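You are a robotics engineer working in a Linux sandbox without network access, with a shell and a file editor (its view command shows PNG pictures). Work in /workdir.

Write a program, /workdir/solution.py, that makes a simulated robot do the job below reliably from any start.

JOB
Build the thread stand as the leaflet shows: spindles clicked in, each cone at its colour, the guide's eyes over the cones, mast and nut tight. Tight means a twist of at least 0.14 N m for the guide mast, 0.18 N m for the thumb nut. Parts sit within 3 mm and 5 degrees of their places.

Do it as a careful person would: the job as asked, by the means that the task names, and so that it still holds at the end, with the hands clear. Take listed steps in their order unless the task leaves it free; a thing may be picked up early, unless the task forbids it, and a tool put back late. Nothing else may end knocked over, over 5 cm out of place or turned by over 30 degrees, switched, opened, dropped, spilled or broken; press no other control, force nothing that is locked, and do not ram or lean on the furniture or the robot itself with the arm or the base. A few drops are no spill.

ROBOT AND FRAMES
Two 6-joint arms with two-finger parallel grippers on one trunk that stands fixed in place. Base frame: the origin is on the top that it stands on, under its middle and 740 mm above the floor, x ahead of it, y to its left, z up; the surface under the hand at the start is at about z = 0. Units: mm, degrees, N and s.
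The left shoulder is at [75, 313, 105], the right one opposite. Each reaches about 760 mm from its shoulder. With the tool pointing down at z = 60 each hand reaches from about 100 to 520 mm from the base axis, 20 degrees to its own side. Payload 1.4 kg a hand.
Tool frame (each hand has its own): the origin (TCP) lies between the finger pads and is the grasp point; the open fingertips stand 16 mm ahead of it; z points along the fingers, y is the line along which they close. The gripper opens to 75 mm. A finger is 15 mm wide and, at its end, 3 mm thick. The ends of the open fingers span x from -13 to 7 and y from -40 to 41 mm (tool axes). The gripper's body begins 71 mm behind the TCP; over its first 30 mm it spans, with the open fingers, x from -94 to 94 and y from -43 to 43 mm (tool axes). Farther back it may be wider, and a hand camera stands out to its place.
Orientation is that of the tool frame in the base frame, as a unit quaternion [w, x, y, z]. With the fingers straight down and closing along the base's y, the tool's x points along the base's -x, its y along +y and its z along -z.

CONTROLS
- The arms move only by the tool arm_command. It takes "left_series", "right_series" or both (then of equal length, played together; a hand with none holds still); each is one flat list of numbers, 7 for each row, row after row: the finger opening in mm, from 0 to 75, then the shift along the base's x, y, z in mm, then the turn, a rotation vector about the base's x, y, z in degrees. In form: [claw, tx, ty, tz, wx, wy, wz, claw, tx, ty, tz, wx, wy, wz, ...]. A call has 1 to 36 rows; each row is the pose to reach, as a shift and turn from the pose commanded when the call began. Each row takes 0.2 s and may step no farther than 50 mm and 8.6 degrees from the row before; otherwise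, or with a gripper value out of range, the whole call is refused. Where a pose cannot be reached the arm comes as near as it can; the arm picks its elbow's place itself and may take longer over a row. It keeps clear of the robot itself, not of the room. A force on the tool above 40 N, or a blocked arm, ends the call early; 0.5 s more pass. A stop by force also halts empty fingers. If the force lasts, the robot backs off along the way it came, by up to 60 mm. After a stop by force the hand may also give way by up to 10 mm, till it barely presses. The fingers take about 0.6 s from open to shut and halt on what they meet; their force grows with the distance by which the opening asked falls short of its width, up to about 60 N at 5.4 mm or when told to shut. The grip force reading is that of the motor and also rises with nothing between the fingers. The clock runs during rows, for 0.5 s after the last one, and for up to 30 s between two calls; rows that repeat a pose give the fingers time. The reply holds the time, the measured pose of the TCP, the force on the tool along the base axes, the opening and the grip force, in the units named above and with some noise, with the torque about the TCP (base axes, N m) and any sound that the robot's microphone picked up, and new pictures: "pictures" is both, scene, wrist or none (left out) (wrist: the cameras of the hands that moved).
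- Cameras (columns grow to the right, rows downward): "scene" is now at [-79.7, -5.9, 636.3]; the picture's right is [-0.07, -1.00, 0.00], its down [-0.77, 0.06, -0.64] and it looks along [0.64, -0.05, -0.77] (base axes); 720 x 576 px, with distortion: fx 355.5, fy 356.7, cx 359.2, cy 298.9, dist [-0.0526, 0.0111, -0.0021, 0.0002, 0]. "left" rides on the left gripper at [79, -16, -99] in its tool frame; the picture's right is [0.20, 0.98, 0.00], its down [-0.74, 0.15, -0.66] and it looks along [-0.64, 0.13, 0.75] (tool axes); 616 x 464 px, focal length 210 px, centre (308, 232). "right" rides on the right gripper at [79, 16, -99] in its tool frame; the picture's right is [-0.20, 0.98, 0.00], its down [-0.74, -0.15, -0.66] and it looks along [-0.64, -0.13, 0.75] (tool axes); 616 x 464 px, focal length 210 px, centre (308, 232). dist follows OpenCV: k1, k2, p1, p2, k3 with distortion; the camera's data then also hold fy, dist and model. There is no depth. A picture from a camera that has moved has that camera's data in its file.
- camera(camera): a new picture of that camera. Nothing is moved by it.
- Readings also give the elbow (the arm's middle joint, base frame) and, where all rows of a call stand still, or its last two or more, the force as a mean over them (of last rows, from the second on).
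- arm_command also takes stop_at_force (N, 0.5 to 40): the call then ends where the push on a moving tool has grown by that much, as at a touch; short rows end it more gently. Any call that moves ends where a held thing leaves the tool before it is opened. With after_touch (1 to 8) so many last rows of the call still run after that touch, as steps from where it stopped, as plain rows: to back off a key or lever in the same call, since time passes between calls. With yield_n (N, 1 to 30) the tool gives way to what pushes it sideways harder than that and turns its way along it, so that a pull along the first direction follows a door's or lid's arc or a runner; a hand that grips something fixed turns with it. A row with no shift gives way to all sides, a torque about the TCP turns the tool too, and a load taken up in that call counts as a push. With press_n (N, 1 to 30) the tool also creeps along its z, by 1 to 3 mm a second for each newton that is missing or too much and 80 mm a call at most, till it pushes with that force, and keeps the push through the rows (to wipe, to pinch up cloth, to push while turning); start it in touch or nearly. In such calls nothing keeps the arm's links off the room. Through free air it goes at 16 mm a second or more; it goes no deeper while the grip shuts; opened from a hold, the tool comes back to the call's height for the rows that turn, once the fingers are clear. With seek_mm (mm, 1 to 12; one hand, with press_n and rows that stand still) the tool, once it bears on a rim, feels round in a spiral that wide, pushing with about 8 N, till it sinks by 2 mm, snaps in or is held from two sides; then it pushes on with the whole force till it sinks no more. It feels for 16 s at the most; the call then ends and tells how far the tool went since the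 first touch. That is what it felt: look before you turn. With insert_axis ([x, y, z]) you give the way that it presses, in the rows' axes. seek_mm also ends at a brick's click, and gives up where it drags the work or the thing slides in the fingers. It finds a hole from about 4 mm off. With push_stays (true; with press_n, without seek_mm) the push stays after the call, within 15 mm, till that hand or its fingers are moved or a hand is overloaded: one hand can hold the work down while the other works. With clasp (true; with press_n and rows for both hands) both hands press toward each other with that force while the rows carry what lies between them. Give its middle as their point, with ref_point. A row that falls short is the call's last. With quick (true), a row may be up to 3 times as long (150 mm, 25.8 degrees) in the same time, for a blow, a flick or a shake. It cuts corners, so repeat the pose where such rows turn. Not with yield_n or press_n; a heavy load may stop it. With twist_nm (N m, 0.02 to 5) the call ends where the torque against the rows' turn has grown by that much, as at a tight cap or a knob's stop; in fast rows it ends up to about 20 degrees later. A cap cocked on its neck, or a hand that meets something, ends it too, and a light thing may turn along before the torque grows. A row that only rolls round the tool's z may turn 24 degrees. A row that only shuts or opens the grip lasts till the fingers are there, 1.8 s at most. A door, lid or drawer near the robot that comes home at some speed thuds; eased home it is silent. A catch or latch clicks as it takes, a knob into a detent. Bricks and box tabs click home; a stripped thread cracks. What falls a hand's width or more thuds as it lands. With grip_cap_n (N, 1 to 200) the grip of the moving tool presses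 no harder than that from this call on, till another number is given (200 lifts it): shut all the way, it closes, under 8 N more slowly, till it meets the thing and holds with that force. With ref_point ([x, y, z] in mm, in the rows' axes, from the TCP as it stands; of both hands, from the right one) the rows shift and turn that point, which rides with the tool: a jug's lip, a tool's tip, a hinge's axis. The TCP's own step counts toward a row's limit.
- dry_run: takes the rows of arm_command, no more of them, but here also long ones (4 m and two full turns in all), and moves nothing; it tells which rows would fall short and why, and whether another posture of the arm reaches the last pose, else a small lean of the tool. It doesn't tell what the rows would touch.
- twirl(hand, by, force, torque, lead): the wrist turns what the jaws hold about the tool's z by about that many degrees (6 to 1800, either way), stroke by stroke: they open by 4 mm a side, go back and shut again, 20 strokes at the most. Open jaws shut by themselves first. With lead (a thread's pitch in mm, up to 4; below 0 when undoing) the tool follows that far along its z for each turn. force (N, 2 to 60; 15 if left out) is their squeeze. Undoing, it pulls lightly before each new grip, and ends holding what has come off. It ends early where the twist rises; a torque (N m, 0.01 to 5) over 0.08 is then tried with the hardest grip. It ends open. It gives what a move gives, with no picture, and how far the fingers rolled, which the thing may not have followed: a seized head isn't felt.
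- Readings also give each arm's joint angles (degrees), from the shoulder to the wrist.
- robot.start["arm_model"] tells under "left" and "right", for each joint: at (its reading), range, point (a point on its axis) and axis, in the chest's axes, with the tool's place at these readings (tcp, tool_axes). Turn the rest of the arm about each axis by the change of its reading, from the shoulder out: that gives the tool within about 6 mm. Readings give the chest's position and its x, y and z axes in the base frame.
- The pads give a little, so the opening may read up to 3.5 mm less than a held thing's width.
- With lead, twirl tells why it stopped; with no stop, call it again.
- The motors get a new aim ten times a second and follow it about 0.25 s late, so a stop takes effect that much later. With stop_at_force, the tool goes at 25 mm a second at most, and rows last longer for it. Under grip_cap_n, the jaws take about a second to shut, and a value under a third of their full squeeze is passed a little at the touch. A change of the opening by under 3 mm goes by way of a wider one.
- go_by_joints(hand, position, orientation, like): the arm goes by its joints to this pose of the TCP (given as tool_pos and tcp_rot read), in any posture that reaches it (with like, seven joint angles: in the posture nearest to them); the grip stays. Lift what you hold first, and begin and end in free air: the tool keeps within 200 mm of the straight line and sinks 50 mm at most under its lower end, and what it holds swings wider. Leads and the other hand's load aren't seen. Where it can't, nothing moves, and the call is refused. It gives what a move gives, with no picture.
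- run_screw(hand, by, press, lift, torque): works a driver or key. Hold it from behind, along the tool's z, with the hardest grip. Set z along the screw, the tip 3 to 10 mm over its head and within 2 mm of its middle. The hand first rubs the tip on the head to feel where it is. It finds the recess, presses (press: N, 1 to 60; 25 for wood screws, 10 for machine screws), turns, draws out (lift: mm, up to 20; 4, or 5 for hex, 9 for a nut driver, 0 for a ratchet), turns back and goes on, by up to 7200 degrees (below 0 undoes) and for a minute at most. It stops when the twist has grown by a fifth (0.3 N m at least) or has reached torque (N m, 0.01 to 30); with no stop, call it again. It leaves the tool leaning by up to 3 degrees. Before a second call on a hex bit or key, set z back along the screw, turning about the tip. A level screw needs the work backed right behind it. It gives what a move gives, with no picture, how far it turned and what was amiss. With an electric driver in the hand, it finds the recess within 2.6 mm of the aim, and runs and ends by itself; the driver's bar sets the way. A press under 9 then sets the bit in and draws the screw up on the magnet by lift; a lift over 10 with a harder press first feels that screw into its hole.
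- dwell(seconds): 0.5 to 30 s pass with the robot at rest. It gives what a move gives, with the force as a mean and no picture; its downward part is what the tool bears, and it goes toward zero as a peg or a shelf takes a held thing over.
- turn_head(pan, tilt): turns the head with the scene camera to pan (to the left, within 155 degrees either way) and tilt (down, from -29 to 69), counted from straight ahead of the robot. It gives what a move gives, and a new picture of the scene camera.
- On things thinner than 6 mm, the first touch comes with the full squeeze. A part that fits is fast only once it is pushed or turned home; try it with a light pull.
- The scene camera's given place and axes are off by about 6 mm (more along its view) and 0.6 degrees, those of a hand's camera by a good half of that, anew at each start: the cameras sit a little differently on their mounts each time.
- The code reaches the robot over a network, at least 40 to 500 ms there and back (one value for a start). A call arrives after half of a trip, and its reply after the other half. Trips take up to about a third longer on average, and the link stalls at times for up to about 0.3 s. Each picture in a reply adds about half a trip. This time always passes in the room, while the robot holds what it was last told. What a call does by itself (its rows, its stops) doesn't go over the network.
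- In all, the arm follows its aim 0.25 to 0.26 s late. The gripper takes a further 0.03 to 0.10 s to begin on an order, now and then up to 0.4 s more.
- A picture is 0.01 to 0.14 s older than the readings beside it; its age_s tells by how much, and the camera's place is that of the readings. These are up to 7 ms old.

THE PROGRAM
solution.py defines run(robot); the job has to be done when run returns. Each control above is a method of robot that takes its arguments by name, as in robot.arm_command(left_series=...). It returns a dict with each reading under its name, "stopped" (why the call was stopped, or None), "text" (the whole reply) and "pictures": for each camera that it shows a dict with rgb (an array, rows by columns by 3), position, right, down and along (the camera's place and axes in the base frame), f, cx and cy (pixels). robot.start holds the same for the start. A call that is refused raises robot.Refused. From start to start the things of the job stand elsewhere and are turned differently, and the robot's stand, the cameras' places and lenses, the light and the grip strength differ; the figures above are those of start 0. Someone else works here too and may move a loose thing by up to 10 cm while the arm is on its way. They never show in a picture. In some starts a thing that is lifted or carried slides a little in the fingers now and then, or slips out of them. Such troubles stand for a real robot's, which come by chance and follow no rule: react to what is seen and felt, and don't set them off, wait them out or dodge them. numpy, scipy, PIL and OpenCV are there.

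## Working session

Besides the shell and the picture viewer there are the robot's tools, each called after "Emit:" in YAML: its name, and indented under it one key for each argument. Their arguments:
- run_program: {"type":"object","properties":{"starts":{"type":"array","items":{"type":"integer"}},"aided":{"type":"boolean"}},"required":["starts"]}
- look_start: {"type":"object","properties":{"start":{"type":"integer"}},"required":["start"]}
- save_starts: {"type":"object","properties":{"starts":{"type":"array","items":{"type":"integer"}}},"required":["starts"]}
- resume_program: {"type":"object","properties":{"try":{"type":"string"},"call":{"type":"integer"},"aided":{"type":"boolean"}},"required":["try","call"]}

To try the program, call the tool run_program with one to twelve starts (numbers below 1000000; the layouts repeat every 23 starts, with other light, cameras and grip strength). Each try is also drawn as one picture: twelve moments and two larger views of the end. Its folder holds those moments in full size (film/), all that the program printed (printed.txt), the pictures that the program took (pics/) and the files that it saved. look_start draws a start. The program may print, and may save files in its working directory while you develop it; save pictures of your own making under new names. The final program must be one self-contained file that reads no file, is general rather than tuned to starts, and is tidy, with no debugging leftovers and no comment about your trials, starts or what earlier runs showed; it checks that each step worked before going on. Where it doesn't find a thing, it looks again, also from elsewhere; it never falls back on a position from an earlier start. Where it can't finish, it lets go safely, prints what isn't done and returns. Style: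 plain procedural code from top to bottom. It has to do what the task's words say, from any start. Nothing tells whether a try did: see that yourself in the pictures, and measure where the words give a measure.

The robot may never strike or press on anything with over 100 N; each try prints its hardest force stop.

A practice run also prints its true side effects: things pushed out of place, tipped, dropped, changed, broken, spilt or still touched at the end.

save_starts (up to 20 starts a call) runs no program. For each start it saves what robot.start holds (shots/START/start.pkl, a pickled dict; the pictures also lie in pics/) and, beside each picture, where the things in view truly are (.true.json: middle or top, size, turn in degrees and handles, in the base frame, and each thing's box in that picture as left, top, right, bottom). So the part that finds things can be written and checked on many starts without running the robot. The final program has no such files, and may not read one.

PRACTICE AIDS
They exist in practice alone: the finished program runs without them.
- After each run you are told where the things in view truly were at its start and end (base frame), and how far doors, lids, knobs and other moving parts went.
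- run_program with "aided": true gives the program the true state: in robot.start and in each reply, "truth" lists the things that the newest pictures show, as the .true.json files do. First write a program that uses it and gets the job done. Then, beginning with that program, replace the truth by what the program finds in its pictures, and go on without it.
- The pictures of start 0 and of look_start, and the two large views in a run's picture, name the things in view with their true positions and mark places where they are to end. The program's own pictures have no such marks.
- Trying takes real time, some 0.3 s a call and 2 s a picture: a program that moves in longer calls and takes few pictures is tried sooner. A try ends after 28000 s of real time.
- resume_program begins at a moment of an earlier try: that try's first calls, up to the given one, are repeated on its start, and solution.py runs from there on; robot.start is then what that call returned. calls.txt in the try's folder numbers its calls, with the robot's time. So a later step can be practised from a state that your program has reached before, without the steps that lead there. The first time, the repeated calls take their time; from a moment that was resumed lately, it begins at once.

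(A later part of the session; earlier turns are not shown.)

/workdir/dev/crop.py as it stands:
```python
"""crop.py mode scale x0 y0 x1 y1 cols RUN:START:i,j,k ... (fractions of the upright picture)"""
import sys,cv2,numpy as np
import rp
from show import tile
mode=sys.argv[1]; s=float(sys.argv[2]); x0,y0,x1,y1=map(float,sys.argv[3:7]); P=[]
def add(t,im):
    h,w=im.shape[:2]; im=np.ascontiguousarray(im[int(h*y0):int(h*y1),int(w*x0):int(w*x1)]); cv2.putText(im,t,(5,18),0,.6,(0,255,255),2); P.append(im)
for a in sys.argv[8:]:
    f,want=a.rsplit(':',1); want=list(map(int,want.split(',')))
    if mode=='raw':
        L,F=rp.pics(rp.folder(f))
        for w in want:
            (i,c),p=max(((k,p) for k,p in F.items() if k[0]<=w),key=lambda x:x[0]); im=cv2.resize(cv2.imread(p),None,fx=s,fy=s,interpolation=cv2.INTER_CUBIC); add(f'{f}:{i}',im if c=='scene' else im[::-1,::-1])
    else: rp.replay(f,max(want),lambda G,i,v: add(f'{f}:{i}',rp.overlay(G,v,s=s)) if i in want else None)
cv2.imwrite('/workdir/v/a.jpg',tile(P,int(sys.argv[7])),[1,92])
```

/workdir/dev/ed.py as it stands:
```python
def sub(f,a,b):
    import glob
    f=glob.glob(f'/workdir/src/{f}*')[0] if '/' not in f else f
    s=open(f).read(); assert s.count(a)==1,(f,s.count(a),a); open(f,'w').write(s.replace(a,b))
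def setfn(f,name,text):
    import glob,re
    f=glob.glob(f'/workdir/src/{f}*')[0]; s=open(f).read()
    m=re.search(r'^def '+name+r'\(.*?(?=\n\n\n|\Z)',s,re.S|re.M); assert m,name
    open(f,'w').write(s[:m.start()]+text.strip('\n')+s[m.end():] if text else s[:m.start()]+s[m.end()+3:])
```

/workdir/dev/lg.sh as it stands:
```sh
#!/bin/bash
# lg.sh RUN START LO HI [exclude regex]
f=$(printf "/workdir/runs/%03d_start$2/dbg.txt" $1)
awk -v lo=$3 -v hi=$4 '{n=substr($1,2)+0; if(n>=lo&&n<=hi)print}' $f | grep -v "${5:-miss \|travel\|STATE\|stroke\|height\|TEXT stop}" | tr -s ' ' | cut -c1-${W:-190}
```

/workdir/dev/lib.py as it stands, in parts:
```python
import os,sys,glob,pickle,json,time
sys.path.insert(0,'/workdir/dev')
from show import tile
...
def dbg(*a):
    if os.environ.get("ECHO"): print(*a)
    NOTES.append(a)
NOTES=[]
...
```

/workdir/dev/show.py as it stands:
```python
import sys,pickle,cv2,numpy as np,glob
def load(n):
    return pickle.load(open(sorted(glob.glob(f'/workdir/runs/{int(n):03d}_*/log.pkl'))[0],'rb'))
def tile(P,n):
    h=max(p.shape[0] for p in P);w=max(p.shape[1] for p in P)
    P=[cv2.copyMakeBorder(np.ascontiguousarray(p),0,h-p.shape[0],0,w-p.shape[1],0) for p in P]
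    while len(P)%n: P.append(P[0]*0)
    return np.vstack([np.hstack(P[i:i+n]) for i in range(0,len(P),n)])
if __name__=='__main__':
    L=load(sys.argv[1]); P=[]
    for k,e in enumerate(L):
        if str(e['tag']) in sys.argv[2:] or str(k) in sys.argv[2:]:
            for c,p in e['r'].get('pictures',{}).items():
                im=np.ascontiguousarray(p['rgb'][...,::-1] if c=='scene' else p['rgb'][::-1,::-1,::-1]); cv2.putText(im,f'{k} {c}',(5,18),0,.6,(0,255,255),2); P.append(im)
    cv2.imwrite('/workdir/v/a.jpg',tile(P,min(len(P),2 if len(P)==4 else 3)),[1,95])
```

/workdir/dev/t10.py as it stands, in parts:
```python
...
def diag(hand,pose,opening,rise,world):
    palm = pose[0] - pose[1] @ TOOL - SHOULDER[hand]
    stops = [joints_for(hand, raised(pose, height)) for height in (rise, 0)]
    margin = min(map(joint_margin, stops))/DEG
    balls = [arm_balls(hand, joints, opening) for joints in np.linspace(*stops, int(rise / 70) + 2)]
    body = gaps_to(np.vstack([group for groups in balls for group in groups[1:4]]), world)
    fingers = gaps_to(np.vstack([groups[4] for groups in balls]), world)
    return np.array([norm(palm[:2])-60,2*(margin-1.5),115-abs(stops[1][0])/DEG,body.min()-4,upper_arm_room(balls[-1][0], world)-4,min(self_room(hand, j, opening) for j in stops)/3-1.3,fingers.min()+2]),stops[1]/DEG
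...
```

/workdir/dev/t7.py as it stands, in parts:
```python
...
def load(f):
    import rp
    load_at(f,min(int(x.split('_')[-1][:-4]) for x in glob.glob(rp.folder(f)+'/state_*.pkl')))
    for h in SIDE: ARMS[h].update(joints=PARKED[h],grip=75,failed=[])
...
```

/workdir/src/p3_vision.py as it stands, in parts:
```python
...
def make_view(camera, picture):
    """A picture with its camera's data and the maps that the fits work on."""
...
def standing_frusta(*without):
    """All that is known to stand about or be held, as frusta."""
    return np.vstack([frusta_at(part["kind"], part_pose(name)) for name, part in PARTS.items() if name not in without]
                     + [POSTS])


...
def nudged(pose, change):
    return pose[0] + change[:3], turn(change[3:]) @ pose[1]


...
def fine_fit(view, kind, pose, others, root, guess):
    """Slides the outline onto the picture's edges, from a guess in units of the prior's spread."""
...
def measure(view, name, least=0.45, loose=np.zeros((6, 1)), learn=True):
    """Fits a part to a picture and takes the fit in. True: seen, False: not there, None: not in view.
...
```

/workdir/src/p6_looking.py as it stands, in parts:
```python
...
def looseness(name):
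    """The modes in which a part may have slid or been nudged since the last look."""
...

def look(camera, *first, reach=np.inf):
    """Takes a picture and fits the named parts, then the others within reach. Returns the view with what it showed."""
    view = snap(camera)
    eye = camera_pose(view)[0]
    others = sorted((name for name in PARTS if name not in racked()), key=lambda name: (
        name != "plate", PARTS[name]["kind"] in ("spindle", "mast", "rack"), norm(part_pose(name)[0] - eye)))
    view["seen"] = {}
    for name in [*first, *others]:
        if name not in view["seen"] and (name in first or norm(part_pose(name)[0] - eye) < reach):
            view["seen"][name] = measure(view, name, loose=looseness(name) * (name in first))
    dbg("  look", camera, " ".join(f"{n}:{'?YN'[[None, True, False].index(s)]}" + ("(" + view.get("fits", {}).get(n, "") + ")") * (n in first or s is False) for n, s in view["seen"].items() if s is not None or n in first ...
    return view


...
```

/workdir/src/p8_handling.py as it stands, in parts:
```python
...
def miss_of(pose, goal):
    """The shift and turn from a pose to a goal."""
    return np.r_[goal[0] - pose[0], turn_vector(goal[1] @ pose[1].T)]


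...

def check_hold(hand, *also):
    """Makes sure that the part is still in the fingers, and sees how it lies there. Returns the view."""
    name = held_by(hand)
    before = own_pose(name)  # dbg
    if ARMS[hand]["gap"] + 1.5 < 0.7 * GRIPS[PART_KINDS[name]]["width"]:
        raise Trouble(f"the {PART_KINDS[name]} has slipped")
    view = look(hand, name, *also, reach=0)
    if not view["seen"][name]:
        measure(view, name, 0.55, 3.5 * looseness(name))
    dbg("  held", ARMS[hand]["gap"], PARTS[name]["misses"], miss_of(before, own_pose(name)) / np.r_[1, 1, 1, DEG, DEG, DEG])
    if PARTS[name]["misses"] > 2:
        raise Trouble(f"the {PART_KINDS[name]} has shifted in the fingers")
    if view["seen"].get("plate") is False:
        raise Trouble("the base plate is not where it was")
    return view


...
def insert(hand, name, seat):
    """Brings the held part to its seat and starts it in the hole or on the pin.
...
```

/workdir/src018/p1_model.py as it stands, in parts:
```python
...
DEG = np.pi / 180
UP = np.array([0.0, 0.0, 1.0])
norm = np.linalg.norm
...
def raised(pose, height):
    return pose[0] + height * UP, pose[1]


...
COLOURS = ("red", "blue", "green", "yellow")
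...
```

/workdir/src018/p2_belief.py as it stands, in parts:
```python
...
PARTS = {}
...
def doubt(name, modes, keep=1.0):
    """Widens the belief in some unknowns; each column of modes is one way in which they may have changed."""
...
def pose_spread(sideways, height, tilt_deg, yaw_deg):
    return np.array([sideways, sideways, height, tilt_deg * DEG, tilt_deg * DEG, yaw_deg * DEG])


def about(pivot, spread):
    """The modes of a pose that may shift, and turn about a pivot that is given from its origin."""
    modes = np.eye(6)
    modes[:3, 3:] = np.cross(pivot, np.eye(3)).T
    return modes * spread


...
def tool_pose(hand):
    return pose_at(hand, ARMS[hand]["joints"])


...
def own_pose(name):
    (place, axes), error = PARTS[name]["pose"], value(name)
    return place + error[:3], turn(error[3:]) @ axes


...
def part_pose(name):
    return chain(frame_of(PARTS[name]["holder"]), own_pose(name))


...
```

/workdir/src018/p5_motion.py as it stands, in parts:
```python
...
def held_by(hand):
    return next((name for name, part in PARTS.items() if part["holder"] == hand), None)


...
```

View /workdir/v/a.jpg

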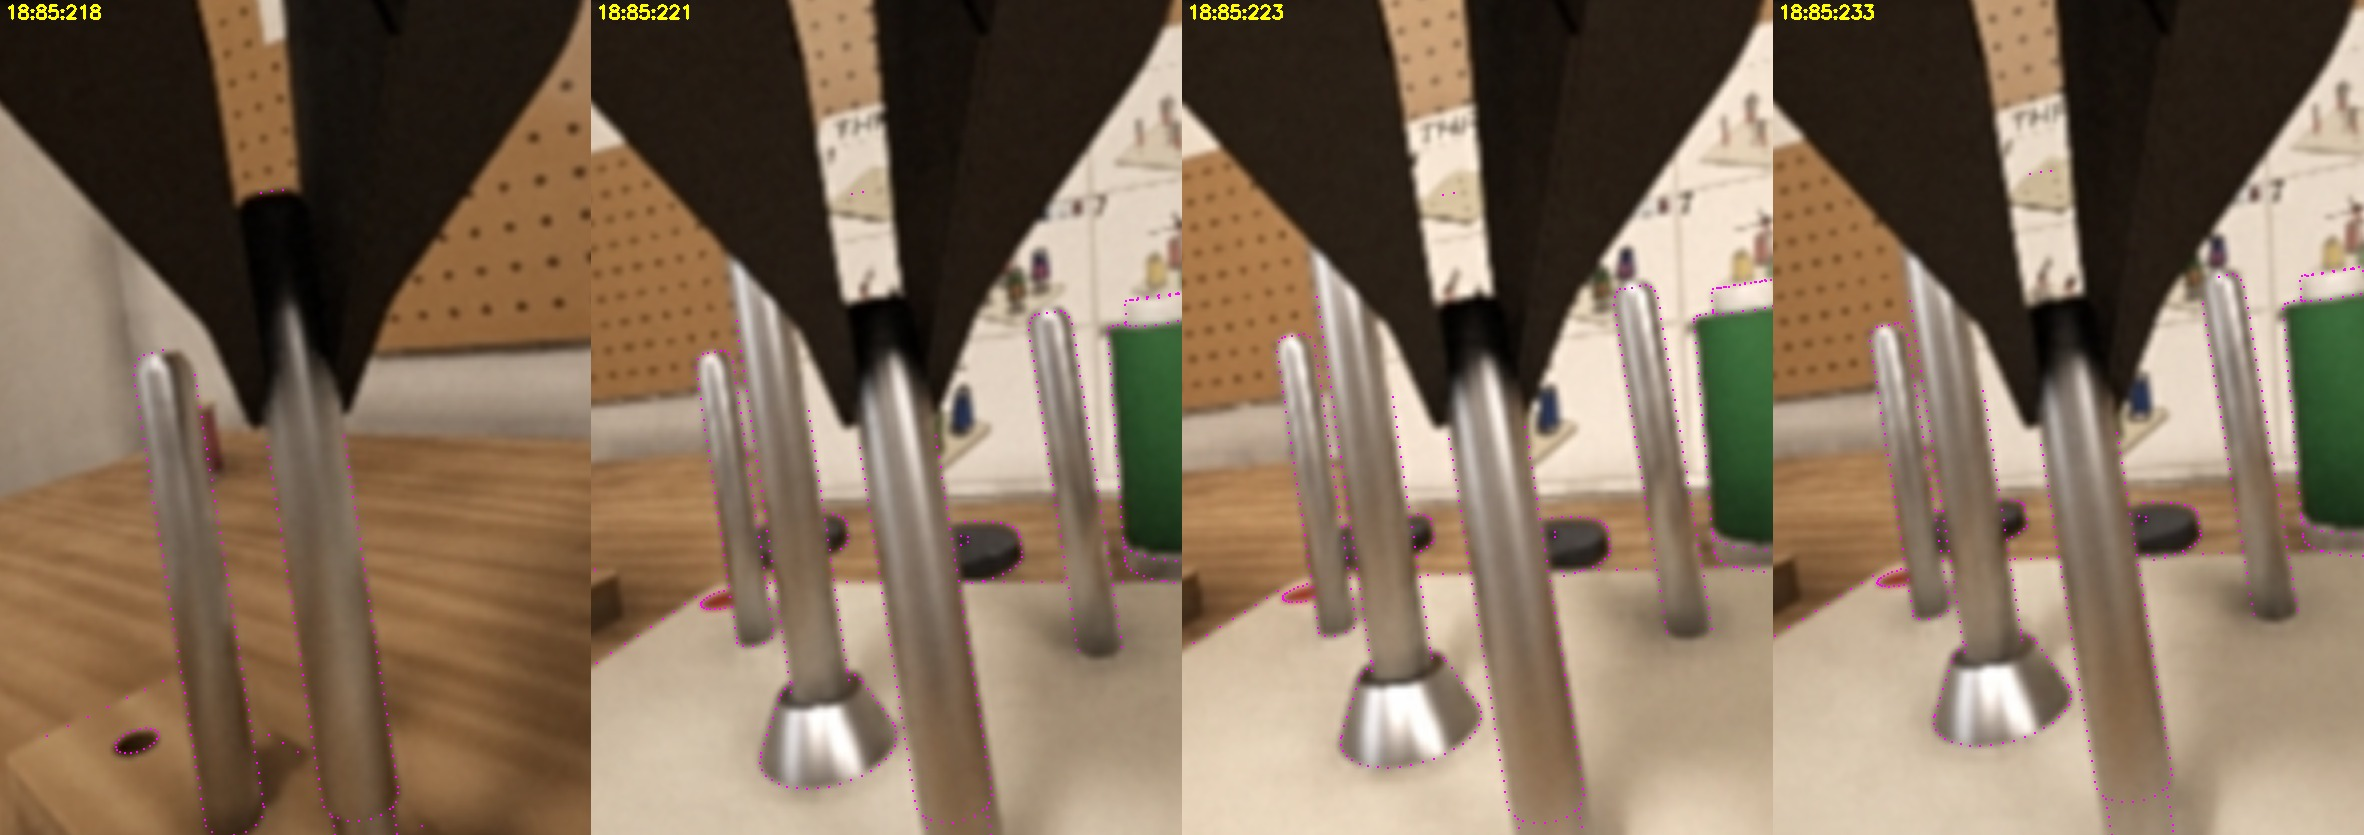

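```bash
cd /workdir/dev; cp ../src018/p3_vision.py ../src018/p6_looking.py ../src/; cat > /tmp/e3.py <<'EOF'
import sys; sys.path.insert(0,'/workdir/dev')
from ed import *
sub('p8','''def check_hold(hand, *also):''','''def note_slide(view, hand, name):
    """A held part may have slid far along its flanks without their looking any different; its ends tell."""
    part, pose, others, drops = PARTS[name], part_pose(name), standing_frusta(name), np.arange(-10, 40, 2.5)
    fits = [fine_fit(view, part["kind"], raised(pose, -drop), others, np.diag(pose_spread(0.5, 1, 0.3, 0.1)), np.zeros(6))
            for drop in drops]
    merits = np.array([fit["snug"] + fit["score"] if fit and fit["share"] > 0.25 else 0 for fit in fits])
    GAIN.append((merits.max() - merits[abs(drops) < 3].max(), drops[merits.argmax()], merits.max()))  # dbg
    if merits.max() > max(merits[abs(drops) < 3].max() + 0.07, 1):
        down = -UP @ tool_pose(hand)[1]
        part["pose"] = part["pose"][0] + drops[merits.argmax()] * down, part["pose"][1]
        doubt(name, np.r_[2 * down, 0, 0, 0][:, None])
        measure(view, name, loose=looseness(name))


def check_hold(hand, *also):''')
sub('p8','''    if not view["seen"][name]:
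        measure(view, name, 0.55, 3.5 * looseness(name))
''','''    note_slide(view, hand, name)
    if PARTS[name]["misses"] or view["seen"][name] is None:
        measure(view, name, 0.55, 3.5 * looseness(name))
''')
EOF
python3 /tmp/e3.py
cat > hs2.py <<'EOF'
exec(open('lib.py').read())
import collections
GAIN=[]
R=collections.defaultdict(lambda:collections.defaultdict(list)); t0=time.time(); GG=collections.defaultdict(list)
for f in sys.argv[1:]:
    for e in pickle.load(open(f'hs_18_{f}.pkl','rb')):
        v=None
        for d in (0,5,10,16,24):
            for k,x in pickle.loads(e['state']).items(): globals()[k].clear(); (globals()[k].extend if isinstance(x,list) else globals()[k].update)(x)
            h=e['camera']; n=held_by(h); k=PARTS[n]['kind']
            if os.environ.get('K') and k not in os.environ['K'].split(','): break
            if k in('pad','guide','nut','adapter') and d>10: break
            v=v or make_view(h,dict(e['pic'],rgb=cv2.imread(e['file'])[...,::-1]))
            true=own_pose(n); p,a=PARTS[n]['pose']; PARTS[n]['pose']=(p+d*UP@tool_pose(h)[1],a)
            s=measure(v,n,loose=looseness(n)); note_slide(v,h,n)
            if PARTS[n]['misses'] or s is None: measure(v,n,0.55,3.5*looseness(n))
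            kk='cone' if k in COLOURS else k; R[kk][d].append(norm(own_pose(n)[0]-true[0])); GG[kk,d].append(GAIN[-1][0])
            if os.environ.get('V') and norm(own_pose(n)[0]-true[0])>3.5: print(f,e['i'],n,d,s,v['fits'].get(n),miss_of(true,own_pose(n))/np.r_[1,1,1,DEG,DEG,DEG],np.array(GAIN[-1]))
for k in R: print(k,*[f"{d}: {np.sum(np.array(x)>3.5)}/{len(x)} med {np.median(x):.1f};" for d,x in R[k].items()],'gain0',np.sort(GG[k,0])[-5:],'gain',np.sort([g for g in GG[k,16]+GG[k,24] if g>0])[:8])
print(time.time()-t0)
EOF
export OMP_NUM_THREADS=1 OPENBLAS_NUM_THREADS=1; (V=1 python3 hs2.py 47 53 85 > /tmp/a1 & V=1 python3 hs2.py 73 79 83 > /tmp/a2; wait; cat /tmp/a1 /tmp/a2| tr -s ' ')
```

```text
47 63 mast 16 True 0.75/0.56/0.9/2.9 SLID [-0.16 0.3 -5.54 0.1 1.41 0.31] [0.04 5. 1.35]
53 178 spindle 0 16 True 0.65/0.50/0.6/0.8 [-12.47 -0.1 -10.67 0.05 0. -0.04] [ 0.07 15. 1.21]
53 267 spindle 2 10 True 0.86/0.61/0.3/2.2 SLID [ 3.91 0.15 1.22 -1.24 2.5 0.67] [0. 2.5 1.49]
53 267 spindle 2 16 True 0.82/0.63/0.3/2.9 SLID [ 8.74 0.45 -0.04 -2.07 4.66 1.01] [ 0. -2.5 1.41]
53 547 red 24 True 0.51/0.32/0.8/5.3 SLID [-6.9 -0.15 0.01 -0.72 -6.46 -1.45] [0.04 5. 0.88]
53 600 green 24 True 0.52/0.32/0.7/5.5 SLID [ 2.34 0.22 -4.96 1.28 4.74 1.84] [0. 2.5 0.98]
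53 668 nut 5 False 0.67/0.25/0.6/0.6 SLID [-3.24 -0.01 -3.8 0. 0. 0. ] [0.4 5. 0.93]
53 668 nut 10 False 0.67/0.22/0.6/1.9 SLID [-6.49 -0.01 -7.61 0. 0. 0. ] [ 0.23 10. 0.93]
85 64 mast 16 True 0.79/0.59/0.9/2.4 SLID [-0.15 0.57 -8.54 -0.38 2.12 -0.15] [0.01 7.5 1.38]
85 221 spindle 1 0 True 0.86/0.66/0.7/0.7 [22.39 0.21 18.42 0.1 0.08 0.04] [ 0.25 30. 1.54]
85 221 spindle 1 5 True 0.87/0.67/0.7/0.8 [24.02 0.24 19.65 0.1 0.1 0.06] [ 0.2 35. 1.5]
85 221 spindle 1 10 True 0.83/0.65/0.8/0.7 [18.96 0.14 15.87 0.12 0.18 0.06] [ 0.2 35. 1.47]
85 221 spindle 1 16 True 0.83/0.64/0.8/0.7 [19.16 -0.06 15.47 0.21 0.1 -0.12] [ 0.2 37.5 1.47]
85 221 spindle 1 24 True 0.76/0.60/0.8/1.0 [12.74 0.09 10.55 0.07 0.33 0.03] [ 0.18 37.5 1.34]
85 346 spindle 1 0 True 0.92/0.68/0.6/0.4 [21.66 -0.07 18.46 -0.07 -0.21 0.01] [ 0.31 27.5 1.59]
85 346 spindle 1 5 True 0.91/0.67/0.6/0.4 [21.79 -0.04 18.29 -0.08 -0.14 0.02] [ 0.34 32.5 1.6 ]
85 346 spindle 1 10 True 0.92/0.66/0.6/0.4 [19.28 -0.04 16.32 -0.07 -0.26 0.01] [ 0.32 35. 1.58]
85 346 spindle 1 16 True 0.91/0.67/0.6/0.2 [16.54 -0.03 14.06 -0.07 -0.17 0.06] [ 0.32 32.5 1.59]
85 346 spindle 1 24 True 0.92/0.68/0.6/0.2 [16.45 -0.06 14.23 -0.08 -0.17 0.06] [ 0.35 32.5 1.6 ]
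85 519 spindle 1 16 True 0.89/0.62/0.7/3.5 SLID [ 0.47 -0.47 -4.08 0.3 0.75 -0.11] [0. 2.5 1.54]
mast 0: 0/6 med 0.0; 5: 0/6 med 0.1; 10: 0/6 med 0.1; 16: 2/6 med 1.4; 24: 0/6 med 0.2; gain0 [0. 0. 0. 0. 0.] gain [0.01 0.04 0.25 0.31 0.31 0.43 0.43]
spindle 0: 2/23 med 0.1; 5: 2/23 med 0.2; 10: 3/23 med 0.3; 16: 5/23 med 0.3; 24: 2/23 med 0.3; gain0 [0. 0. 0. 0.25 0.31] gain [0. 0.06 0.06 0.07 0.08 0.08 0.12 0.15]
pad 0: 0/8 med 0.1; 5: 0/8 med 0.2; 10: 0/8 med 0.3; gain0 [0. 0. 0. 0. 0.01] gain []
adapter 0: 0/8 med 0.1; 5: 0/8 med 0.2; 10: 0/8 med 0.3; gain0 [0. 0. 0. 0. 0.] gain []
cone 0: 0/8 med 0.1; 5: 0/8 med 0.2; 10: 0/8 med 0.1; 16: 0/8 med 0.2; 24: 2/8 med 0.3; gain0 [0. 0. 0. 0. 0.] gain [0.04 0.98 1.05]
guide 0: 0/2 med 0.1; 5: 0/2 med 0.1; 10: 0/2 med 0.1; gain0 [0. 0.] gain []
nut 0: 0/3 med 0.4; 5: 1/3 med 0.9; 10: 1/3 med 0.7; gain0 [0. 0. 0.] gain []
61.47451043128967
79 152 spindle 0 24 True 0.52/0.47/0.5/0.8 [-17.55 -0.16 -15.81 0.06 0.36 -0.09] [ 0.02 25. 1. ]
83 246 spindle 2 16 True 0.76/0.58/0.6/2.4 SLID [-19.32 0.09 -16.53 0.03 -0.11 -0.02] [ 0.04 25. 1.38]
83 246 spindle 2 24 True 0.75/0.58/0.5/0.6 [-18.48 0.07 -15.91 -0.03 -0.43 -0.02] [ 0.04 25. 1.39]
mast 0: 0/6 med 0.3; 5: 0/6 med 0.5; 10: 0/6 med 1.2; 16: 0/6 med 0.8; 24: 0/6 med 0.9; gain0 [0. 0. 0. 0. 0.] gain [0.1 0.33 0.35 0.4 0.43 0.56]
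spindle 0: 0/24 med 0.1; 5: 0/24 med 0.2; 10: 0/24 med 0.3; 16: 1/24 med 0.4; 24: 2/24 med 0.2; gain0 [0. 0. 0. 0. 0.] gain [0.02 0.04 0.04 0.11 0.13 0.15 0.17 0.17]
pad 0: 0/24 med 0.1; 5: 0/24 med 0.1; 10: 0/24 med 0.1; gain0 [0. 0. 0. 0. 0.01] gain []
adapter 0: 0/24 med 0.2; 5: 0/24 med 0.3; 10: 0/24 med 0.3; gain0 [0. 0. 0. 0. 0.] gain []
cone 0: 0/25 med 0.0; 5: 0/25 med 0.3; 10: 0/25 med 0.2; 16: 0/25 med 0.2; 24: 0/25 med 0.1; gain0 [0. 0. 0. 0. 0.] gain [0.85 0.92 0.98 0.99 1. 1.01 1.01 1.06]
guide 0: 0/6 med 0.1; 5: 0/6 med 0.3; 10: 0/6 med 0.2; gain0 [0. 0. 0. 0. 0.] gain []
nut 0: 0/4 med 0.2; 5: 0/4 med 0.4; 10: 0/4 med 0.3; gain0 [0. 0. 0. 0.] gain []
115.79692554473877
```

```bash
cd /workdir/dev; cat > /tmp/e4.py <<'EOF'
import sys; sys.path.insert(0,'/workdir/dev')
from ed import *
setfn('p8','note_slide','')
sub('p8','''    note_slide(view, hand, name)
    if PARTS[name]["misses"] or view["seen"][name] is None:
''','''    if not view["seen"][name]:
''')
sub('p6','''def look(camera, *first, reach=np.inf):''','''def note_slide(view, name):
    """A held part may have slid far down in the fingers while its flanks look the same, so each height is tried."""
    part, pose, others, drops = PARTS[name], part_pose(name), standing_frusta(name), np.arange(-10, 40, 2.5)
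    root = about(tool_pose(part["holder"])[0] - pose[0], pose_spread(0.7, 1, 1, 1))
    fits = [fine_fit(view, part["kind"], raised(pose, -drop), others, root, np.zeros(6)) for drop in drops]
    merits = np.array([fit["snug"] + fit["score"] - 0.008 * norm(fit["guess"]) ** 2 if fit and fit["share"] > 0.25 else 0
                       for fit in fits])
    if merits.max() > max(merits[abs(drops) < 3].max() + 0.05, 0.9):
        dbg("  SLIDE", name, drops[merits.argmax()], merits.max(), merits[abs(drops) < 3].max())
        down = -UP @ tool_pose(part["holder"])[1]
        part["pose"] = part["pose"][0] + drops[merits.argmax()] * down, part["pose"][1]
        doubt(name, np.r_[2 * down, 0, 0, 0][:, None])


def look(camera, *first, reach=np.inf):''')
sub('p6','''    view["seen"] = {}
''','''    view["seen"] = {}
    if held_by(camera) in first:
        note_slide(view, held_by(camera))
''')
EOF
python3 /tmp/e4.py
cat > hs2.py <<'EOF'
exec(open('lib.py').read())
import collections
R=collections.defaultdict(lambda:collections.defaultdict(list)); t0=time.time(); rng=np.random.default_rng(0)
for f in sys.argv[1:]:
    for e in pickle.load(open(f'hs_18_{f}.pkl','rb')):
        v=None
        for d in (0,0,0,6,16,26):
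            for k,x in pickle.loads(e['state']).items(): globals()[k].clear(); (globals()[k].extend if isinstance(x,list) else globals()[k].update)(x)
            h=e['camera']; n=held_by(h); k=PARTS[n]['kind']
            if k in('pad','guide','nut','adapter') and d>10: break
            v=v or make_view(h,dict(e['pic'],rgb=cv2.imread(e['file'])[...,::-1]))
            true=own_pose(n); p,a=PARTS[n]['pose']; M=about(8*UP-p,np.r_[.7,.3,.7,.4*DEG,1.2*DEG,.4*DEG]); PARTS[n]['pose']=nudged((p+d*UP@tool_pose(h)[1],a),M@rng.normal(size=6)); doubt(n,M); NOTES.clear()
            note_slide(v,n); s=measure(v,n,loose=looseness(n)) or measure(v,n,0.55,3.5*looseness(n))
            kk='cone' if k in COLOURS else k; R[kk][d].append(norm(own_pose(n)[0]-true[0]))
            if os.environ.get('V') and (norm(own_pose(n)[0]-true[0])>3.5 or (NOTES and not d)): print(f,e['i'],n,d,s,v['fits'].get(n),miss_of(true,own_pose(n))/np.r_[1,1,1,DEG,DEG,DEG],*[np.array(x[2:]) for x in NOTES])
for k in R: print(k,*[f"{d}: {np.sum(np.array(x)>3.5)}/{len(x)} med {np.median(x):.1f};" for d,x in R[k].items()])
print(time.time()-t0)
EOF
export OMP_NUM_THREADS=1 OPENBLAS_NUM_THREADS=1; (V=1 python3 hs2.py 47 53 85 > /tmp/a1 & V=1 python3 hs2.py 73 79 83 > /tmp/a2; wait; cat /tmp/a1 /tmp/a2| tr -s ' ')
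```

```text
47 194 spindle 2 6 True 0.73/0.52/0.6/1.1 [ 1.25 -0.37 -5.08 -0.01 2.17 -0.57]
47 197 spindle 2 6 True 0.86/0.57/0.6/0.4 [-1.19 0.39 4.66 -0.09 -1.77 0.26] [10. 1.42 1.22]
53 61 mast 0 True 0.85/0.71/0.7/3.0 SLID [-0.62 -0.16 0.62 0.25 -0.34 0.11] [10. 1.26 0.8 ]
53 209 spindle 2 0 True 0.87/0.72/0.7/0.9 [-1.11 0.43 6.87 -0.5 -3.92 -0.35] [5. 1.58 1.46]
53 209 spindle 2 26 True 0.86/0.72/0.7/0.6 [-0.69 0.18 5.17 -0.03 -1.82 -0.11] [30. 1.57 1.18]
53 267 spindle 2 16 True 0.91/0.65/0.3/0.6 [ 0.34 0. 3.57 -0.1 1.36 0.1 ] [17.5 1.41 0.87]
53 267 spindle 2 26 True 0.67/0.41/0.3/0.4 [-2.68 -0.5 2.42 -0.5 -0.67 0.76] [30. 1.22 0.49]
85 154 spindle 0 6 True 0.80/0.52/0.6/1.2 [ 0.25 0.39 -5.2 -0.42 2.68 -0.09]
85 189 spindle 3 16 True 0.93/0.73/0.7/1.2 [ 0.81 -0.42 -4.65 -0.48 2.59 -0.72] [12.5 1.62 1.32]
85 189 spindle 3 26 True 0.94/0.73/0.6/0.8 [ 0.44 -0.3 -3.62 0.14 0.51 0.07] [25. 1.67 1.17]
85 221 spindle 1 0 True 0.86/0.65/0.7/1.5 [24.61 -0.15 18.87 -0.3 0.32 -0.59] [32.5 1.52 1.29]
85 221 spindle 1 0 True 0.87/0.66/0.7/1.0 [24.43 -0.42 19.43 0.17 0.65 -0.15] [32.5 1.54 1.29]
85 221 spindle 1 0 True 0.88/0.68/0.7/1.0 [21.09 -0.92 23.12 0.27 -2.75 -0.65] [30. 1.56 1.31]
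85 221 spindle 1 6 True 0.87/0.69/0.7/1.3 [21.77 -0.53 19.01 0.42 0.17 -0.01] [35. 1.55 1.27]
85 221 spindle 1 16 True 0.79/0.63/0.8/0.9 [13.24 -0.66 13.37 0.27 -0.74 -0.32] [35. 1.43 1.21]
85 221 spindle 1 26 True 0.75/0.59/0.8/1.2 [13.67 -0.39 9.29 0.12 0.84 -0.37] [37.5 1.32 1.14]
85 346 spindle 1 0 True 0.93/0.68/0.7/1.1 [16.69 0.15 10.85 -0.03 0.5 0.08] [22.5 1.61 1.28]
85 346 spindle 1 0 True 0.92/0.70/0.6/0.8 [16.9 0.26 10.67 -0.08 1.98 0.34] [20. 1.61 1.27]
85 346 spindle 1 0 True 0.92/0.68/0.6/0.6 [16.47 -0.16 14.23 0.12 0.18 0.18] [22.5 1.6 1.28]
85 346 spindle 1 6 True 0.92/0.69/0.6/1.4 [16.81 0.18 10.91 -0.51 1.58 -0.15] [27.5 1.6 1.26]
85 346 spindle 1 16 True 0.93/0.69/0.6/0.9 [16.92 0.38 10.58 -0.53 1.79 0.05] [35. 1.61 1.2 ]
85 346 spindle 1 26 True 0.92/0.69/0.7/2.2 [16.82 0.2 10.43 0.08 1.37 0.26] [37.5 1.3 1.08]
mast 0: 0/18 med 0.2; 6: 0/6 med 0.3; 16: 0/6 med 0.2; 26: 0/6 med 0.3;
spindle 0: 7/69 med 0.5; 6: 5/23 med 0.5; 16: 4/23 med 0.7; 26: 5/23 med 0.6;
pad 0: 0/24 med 0.3; 6: 0/8 med 0.3;
adapter 0: 0/24 med 0.6; 6: 0/8 med 0.5;
cone 0: 0/24 med 0.2; 6: 0/8 med 0.3; 16: 0/8 med 0.2; 26: 0/8 med 0.2;
guide 0: 0/6 med 0.2; 6: 0/2 med 0.2;
nut 0: 0/9 med 0.6; 6: 0/3 med 1.4;
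75.71371412277222
73 177 spindle 0 16 True 0.89/0.66/0.6/1.3 [ 0.47 -0.53 -4.39 0.97 2.13 0.48] [12.5 1.54 1.3 ]
73 251 spindle 2 6 True 0.91/0.67/0.7/1.0 [-2.52 0.66 7.95 -0.56 -3.39 0.01] [15. 1.55 1.26]
73 251 spindle 2 16 True 0.89/0.64/0.6/0.8 [ 1.58 -0.4 -4.95 0.16 1.77 -0.06] [10. 1.52 1.19]
79 152 spindle 0 0 True 0.47/0.49/0.7/1.0 [ 9.42 0.22 14.14 -0.68 -2.15 -0.45] [17.5 1.02 0.96]
79 152 spindle 0 16 True 0.50/0.44/0.5/1.5 [ -9.51 0.68 -10.74 0.02 0.91 0.99]
79 152 spindle 0 26 True 0.50/0.46/0.5/3.0 [-16.31 0.23 -17.9 -0.48 2.63 -0.01]
79 179 spindle 1 6 True 0.78/0.52/0.6/1.4 [ 1.63 -0.72 -8.19 0.3 3.85 -0.49]
83 64 mast 26 True 0.89/0.74/0.7/1.0 [-2.26 0.49 2.99 0.34 -0.89 0.39] [25. 1.62 1.12]
83 187 spindle 3 26 True 0.87/0.66/0.7/1.1 [-1.52 0.25 3.48 -0.05 -0.94 0.29] [30. 1.52 1.28]
83 190 spindle 3 6 True 0.88/0.61/0.6/1.1 [ 1.28 -0.26 -5.03 -0.32 1.21 -0.77]
mast 0: 0/18 med 0.8; 6: 0/6 med 1.1; 16: 0/6 med 1.2; 26: 1/6 med 1.2;
spindle 0: 1/72 med 0.4; 6: 3/24 med 0.6; 16: 3/24 med 0.6; 26: 2/24 med 0.7;
pad 0: 0/72 med 0.3; 6: 0/24 med 0.4;
adapter 0: 0/72 med 0.5; 6: 0/24 med 0.5;
cone 0: 0/75 med 0.2; 6: 0/25 med 0.2; 16: 0/25 med 0.2; 26: 0/25 med 0.1;
guide 0: 0/18 med 0.3; 6: 0/6 med 0.3;
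nut 0: 0/12 med 0.3; 6: 0/4 med 0.5;
148.46831965446472
```

```bash
cd /workdir/dev; python3 -c "
from ed import *
sub('p6','.max() + 0.05, 0.9)','.max() + 0.13, 0.9)')"; export OMP_NUM_THREADS=1 OPENBLAS_NUM_THREADS=1; (FALL=1 timeout 550 python3 t7.py 18:47 18:48 18:53 18:54 18:59 18:63 > /tmp/a1 & FALL=1 SEED=1 timeout 550 python3 t7.py 18:73 18:74 18:79 18:83 18:84 18:85 > /tmp/a2; wait; cat /tmp/a1 /tmp/a2| tr -s ' ' | sed 's/; /;\n   /g' | grep "^18\|fell")
```

```text
18:47 ma:fell91@[ 254. -340.]y337 R110/8>[ 230. -440.]l91 R65/1 (3s);
   sp:fell90@[316. -18.]Py63 R135/16>[ 270. -440.]l90 R70/6 (10s);
   ad:fell180@[294. 113.]Py45 NONE[294. 113.] (8s);
   re:fell94.5@[ 406. -128.]y49 NONE[ 371. -167.] (9s);
   gu:fell180@[225. -84.]y320 NONE[225. -84.] (19s);
   nu:fell180@[ 356. -345.]y214 R-140/12>[ 350. -300.]l102 R70/2 (19s);
18:48 ma:fell91@[340. 73.]Py316 NONE[272. 140.] (1s);
   sp:fell90@[366. 261.]y131 L-55/11 (4s);
   ad:fell99@[201. 248.]y180 L-100/11>[310. 300.]l99 L60/5 (9s);
   re:fell94.5@[375. -95.]y273 R70/8 (0s);
   gu:fell180@[290. 45.]Py87 NONE[290. 45.] (19s);
   nu:fell90@[ 290. -324.]y199 R-50/8 (1s);
18:53 ma:fell91@[ 262. -398.]y295 R75/2 (0s);
   sp:fell90@[282. -11.]Py28 L-115/19>[410. 340.]l90 L60/5 (14s);
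   ad:fell180@[346. 61.]y311 L-130/11>[230. 160.]l99 L60/4 (9s);
   re:fell94.5@[ 371. -229.]y279 R65/7>[310. 280.]l0 L50/1 (7s);
   gu:fell180@[ 325. -224.]y269 NONE[ 325. -224.] (20s);
   nu:fell62@[ 244. -222.]y212 R-50/12>[ 330. -360.]l90 R60/2 (22s);
18:54 ma:fell91@[335. -22.]Py314 R70/2 (0s);
   sp:fell90@[536. 11.]y59 R125/15>[ 230. -440.]l90 R65/7 (12s);
   ad:fell180@[444. 137.]y284 L-130/11>[230. 160.]l99 L60/4 (10s);
   bl:fell94.5@[ 408. -278.]y301 R-115/11>[ 230. -440.]l94 R65/2 (7s);
   gu:fell180@[ 363. -313.]y351 NONE[ 363. -313.] (18s);
   nu:fell62@[ 264. -213.]y311 R45/1 (1s);
18:59 ma:fell91@[154. 88.]y153 R110/8>[ 310. -340.]l91 R75/2 (4s);
   sp:fell90@[347. 410.]y323 NONE[305. 442.] (12s);
   ad:fell180@[299. 504.]y158 L-130/16>[190. 520.]l99 L60/9 (8s);
   bl:fell94.5@[315. -40.]y59 R120/8>[ 310. -200.]l94 R65/2 (8s);
   gu:fell180@[225. 48.]y49 NONE[225. 48.] (23s);
   nu:fell90@[111. 101.]y26 R95/5 (0s);
18:63 ma:fell91@[388. 130.]Py39 L95/5 (0s);
   sp:fell90@[336. 175.]Py261 NONE[344. 227.] (16s);
   ad:fell99@[380. 479.]y141 NONE[393. 469.] (6s);
   re:fell94.5@[ 510. -146.]y249 NONE[529. -97.] (8s);
   gu:fell180@[ 269. -106.]y31 NONE[ 269. -106.] (19s);
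   nu:fell90@[317. -66.]y34 L95/8 (1s);
18:73 ma:fell91@[233. 160.]y10 NONE[139. 144.] (4s);
   sp:fell90@[315. 432.]y163 L-60/11 (5s);
   ad:fell99@[273. 456.]y101 L60/7 (1s);
   ye:fell94.5@[386. -71.]y100 L-65/10>[270. 540.]l0 L40/1 (5s);
   gu:fell180@[296. 240.]Py94 NONE[296. 240.] (24s);
   nu:fell90@[433. 124.]y53 L80/4 (1s);
18:74 ma:fell91@[ 312. -186.]y259 R95/10 (3s);
   sp:fell90@[411. 90.]Py347 L100/20>[130. -40.]l90 R70/7 (14s);
   ad:fell99@[283. 247.]y9 L90/10>[310. 260.]l99 L65/5 (10s);
   bl:fell94.5@[ 315. -356.]y88 R75/4 (0s);
   gu:fell180@[ 203. -159.]y297 NONE[ 203. -159.] (18s);
   nu:fell180@[337. 15.]Py64 NONE[337. 15.] (25s);
18:79 ma:fell91@[ 346. -232.]y38 R90/4 (0s);
   sp:fell90@[539. 155.]y93 NONE[541. 102.] (14s);
   ad:fell180@[493. 111.]y239 L-130/10>[250. 160.]l99 L60/4 (11s);
   gr:fell94.5@[ 501. -234.]y161 R-65/7 (1s);
   gu:fell180@[ 428. -268.]y45 NONE[ 428. -268.] (21s);
   nu:fell90@[ 246. -295.]y303 R65/1 (1s);
18:83 ma:fell91@[314. -36.]Py356 R95/4 (1s);
   sp:fell90@[335. 195.]y181 R60/7 (2s);
   ad:fell99@[350. 252.]y159 L-95/10>[290. 340.]l99 L60/4 (8s);
   gr:fell94.5@[ 466. -175.]y306 R115/10>[ 310. -200.]l94 R75/3 (7s);
   gu:fell180@[252. 92.]Py279 NONE[252. 92.] (20s);
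   nu:fell62@[ 320. -163.]y243 L90/7 (1s);
18:84 ma:fell91@[150. 54.]y184 R-105/8>[ 310. -380.]l91 R65/1 (4s);
   sp:fell90@[403. 210.]Py343 L90/14>[250. 540.]l90 L65/7 (10s);
   ad:fell180@[181. 564.]y43 L-130/16>[350. 540.]l99 L65/7 (8s);
   bl:fell94.5@[306. 172.]Py104 NONE[319. 121.] (8s);
   gu:fell180@[287. 153.]Py33 NONE[287. 153.] (21s);
   nu:fell90@[ 97. -60.]y139 R120/8>[130. -40.]l90 R75/2 (23s);
18:85 ma:fell91@[ 312. -113.]Py227 R-70/7 (0s);
   sp:fell90@[ 342. -108.]Py241 R-55/9 (1s);
   ad:fell180@[296. -45.]Py232 R140/14>[150. 40.]l99 L60/5 (10s);
   ye:fell94.5@[ 376. -138.]Py100 NONE[ 385. -190.] (9s);
   gu:fell180@[ 380. -244.]y139 NONE[ 380. -244.] (16s);
   nu:fell180@[ 354. -166.]y341 R150/12>[ 350. -240.]l102 R80/2 (18s);
```

```bash
cd /workdir; W=200 dev/lg.sh 18 63 466 500; W=200 dev/lg.sh 18 84 600 640;  cd dev; export OMP_NUM_THREADS=1 OPENBLAS_NUM_THREADS=1; python3 crop.py raw 1 0.1 0.1 0.9 0.9 4 18:63:470,484,490,496 18:84:601,617,622,636
```

```text
[466] glance []
[466] PLAN red left 5.67 70.00 [ 603.25 -168.29 -0.04] [56. 56. 10.]
[469] look left red:Y(0.92/0.68/0.5/0.3) yellow:Y
[471] look left red:Y(0.78/0.50/1.0/0.8)
[476] gap 42.60 [-0.78 0.26 -1.09]
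[478] look left red:Y(0.77/0.45/0.9/1.3)
[478] held 42.60 0 [-0.46 0.29 -0.78 -1.37 1. -0.45]
[479] STOPPED stopped in row 11 (left hand): the held thing left the tool; the commanded pose is now the measured one
[480] TROUBLE the left arm was stopped: stopped in row 11 (left hand): the held thing left the tool; the commanded pose is now the measured one
[486] glance []
[490] look scene plate:Y adapter 0:Y pad 3:Y adapter 2:Y pad 0:Y guide:Y adapter 1:Y pad 2:Y nut:Y adapter 3:Y pad 1:Y blue:Y green:Y yellow:Y spindle 3:Y spindle 2:Y mast:Y spindle 1:Y spindle 0:Y ra
[490] find red scene True (1.21, 0.77, 661, -212, 95, -36) (1.18, 0.76, 665, -209, 95, -37) (0.49, 0.29, 651, -239, 94, 12) (0.47, 0.25, 647, -201, 95, 128)
[491] glance []
[494] look right blue:Y red:Y
[497] look right 
[500] look right blue:Y
[500] find red right True (1.04, 0.65, 673, -221, 95, -36) (1.04, 0.64, 664, -212, 95, -36) (1.04, 0.64, 661, -215, 95, -36) (1.03, 0.64, 665, -212, 95, -36)
[500] TROUBLE there is no way to get hold of the red
[600] look left plate:?() guide:Y(0.73/0.61/0.9/1.3)
[600] PLACED guide True [0.06 0.39 0.45] 0.73 0.24
[601] glance []
[601] PLAN nut left 2.96 40.00 [ 87.71 -15.28 -0.07] [ 0. 0. 181.]
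[604] look left nut:Y(0.87/0.66/1.0/0.4)
[606] look left nut:Y(0.84/0.54/1.0/1.0)
[609] gap 28.20 [0.11 0.07 0.4 ]
[611] look left nut:Y(0.95/0.57/0.6/1.2)
[611] held 28.20 0 [-0.79 0.01 0.22 0.01 0.98 -0.13]
[612] STOPPED stopped in row 24 (left hand): the held thing left the tool; the commanded pose is now the measured one
[612] TEXT heard: thud
[613] TROUBLE the left arm was stopped: stopped in row 24 (left hand): the held thing left the tool; the commanded pose is now the measured one
[619] glance []
[622] look scene plate:Y guide:Y green:Y pad 2:Y yellow:Y pad 0:Y blue:Y pad 3:Y red:Y mast:Y rack:Y
[622] find nut scene False (0.84, 0.44, 318, 185, 0, -144) (0.73, 0.34, 326, 182, 62, 154) (0.73, 0.34, 325, 189, 62, -133) (0.71, 0.41, 317, 186, 62, 85)
[624] look scene plate:Y guide:Y green:Y pad 2:Y yellow:Y pad 0:Y blue:Y pad 3:Y red:Y mast:Y rack:Y
[624] find nut scene False (0.88, 0.43, 326, 185, 62, 175) (0.78, 0.43, 319, 182, 90, 73) (0.78, 0.34, 321, 187, 62, -93) (0.76, 0.38, 327, 184, 90, -175)
[626] look scene plate:Y guide:Y green:Y pad 2:Y yellow:Y pad 0:Y blue:Y pad 3:Y red:Y mast:Y rack:Y
[626] find nut scene False (0.87, 0.49, 321, 182, 0, 159) (0.82, 0.42, 323, 190, 62, -109) (0.8, 0.42, 327, 184, 90, -171) (0.76, 0.41, 321, 187, 90, -70)
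[628] look scene plate:Y guide:Y green:Y pad 2:Y yellow:Y pad 0:Y blue:Y pad 3:Y red:Y mast:Y rack:Y
[628] find nut scene False (0.82, 0.42, 326, 182, 62, 153) (0.78, 0.35, 325, 189, 62, -137) (0.78, 0.34, 330, 188, 180, 124) (0.73, 0.35, 326, 185, 90, 167)
[629] glance []
[630] look scene plate:Y guide:Y green:Y pad 2:Y yellow:Y pad 0:Y blue:Y pad 3:Y red:Y mast:Y rack:Y
[630] find nut scene False (0.8, 0.36, 330, 188, 180, 123) (0.77, 0.37, 326, 182, 62, 148) (0.77, 0.36, 325, 189, 62, -138) (0.71, 0.39, 319, 182, 90, 39)
[632] look scene plate:Y guide:Y green:Y pad 2:Y yellow:Y pad 0:Y blue:Y pad 3:Y red:Y mast:Y rack:Y
[632] find nut scene False (0.85, 0.4, 326, 185, 62, 179) (0.83, 0.38, 321, 182, 0, 171) (0.77, 0.41, 322, 183, 62, 106) (0.77, 0.31, 327, 184, 90, -175)
[634] look scene plate:Y guide:Y green:Y pad 2:Y yellow:Y pad 0:Y blue:Y pad 3:Y red:Y mast:Y rack:Y
[634] find nut scene False (0.93, 0.5, 325, 189, 62, -132) (0.92, 0.48, 321, 185, 0, -117) (0.84, 0.44, 327, 188, 180, 74) (0.83, 0.46, 320, 186, 90, 65)
[636] look scene plate:Y guide:Y green:Y pad 2:Y yellow:Y pad 0:Y blue:Y pad 3:Y red:Y mast:Y rack:Y
[636] find nut scene False (0.8, 0.42, 319, 185, 90, 82) (0.77, 0.35, 326, 185, 62, 151) (0.7, 0.36, 326, 185, 90, 166) (0.68, 0.35, 320, 186, 62, 87)
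[639] look left plate:Y guide:Y green:Y yellow:Y pad 2:Y blue:N(0.41/0.53/0.8/2.1) red:Y pad 3:Y pad 1:Y mast:Y
[639] find nut left False
```

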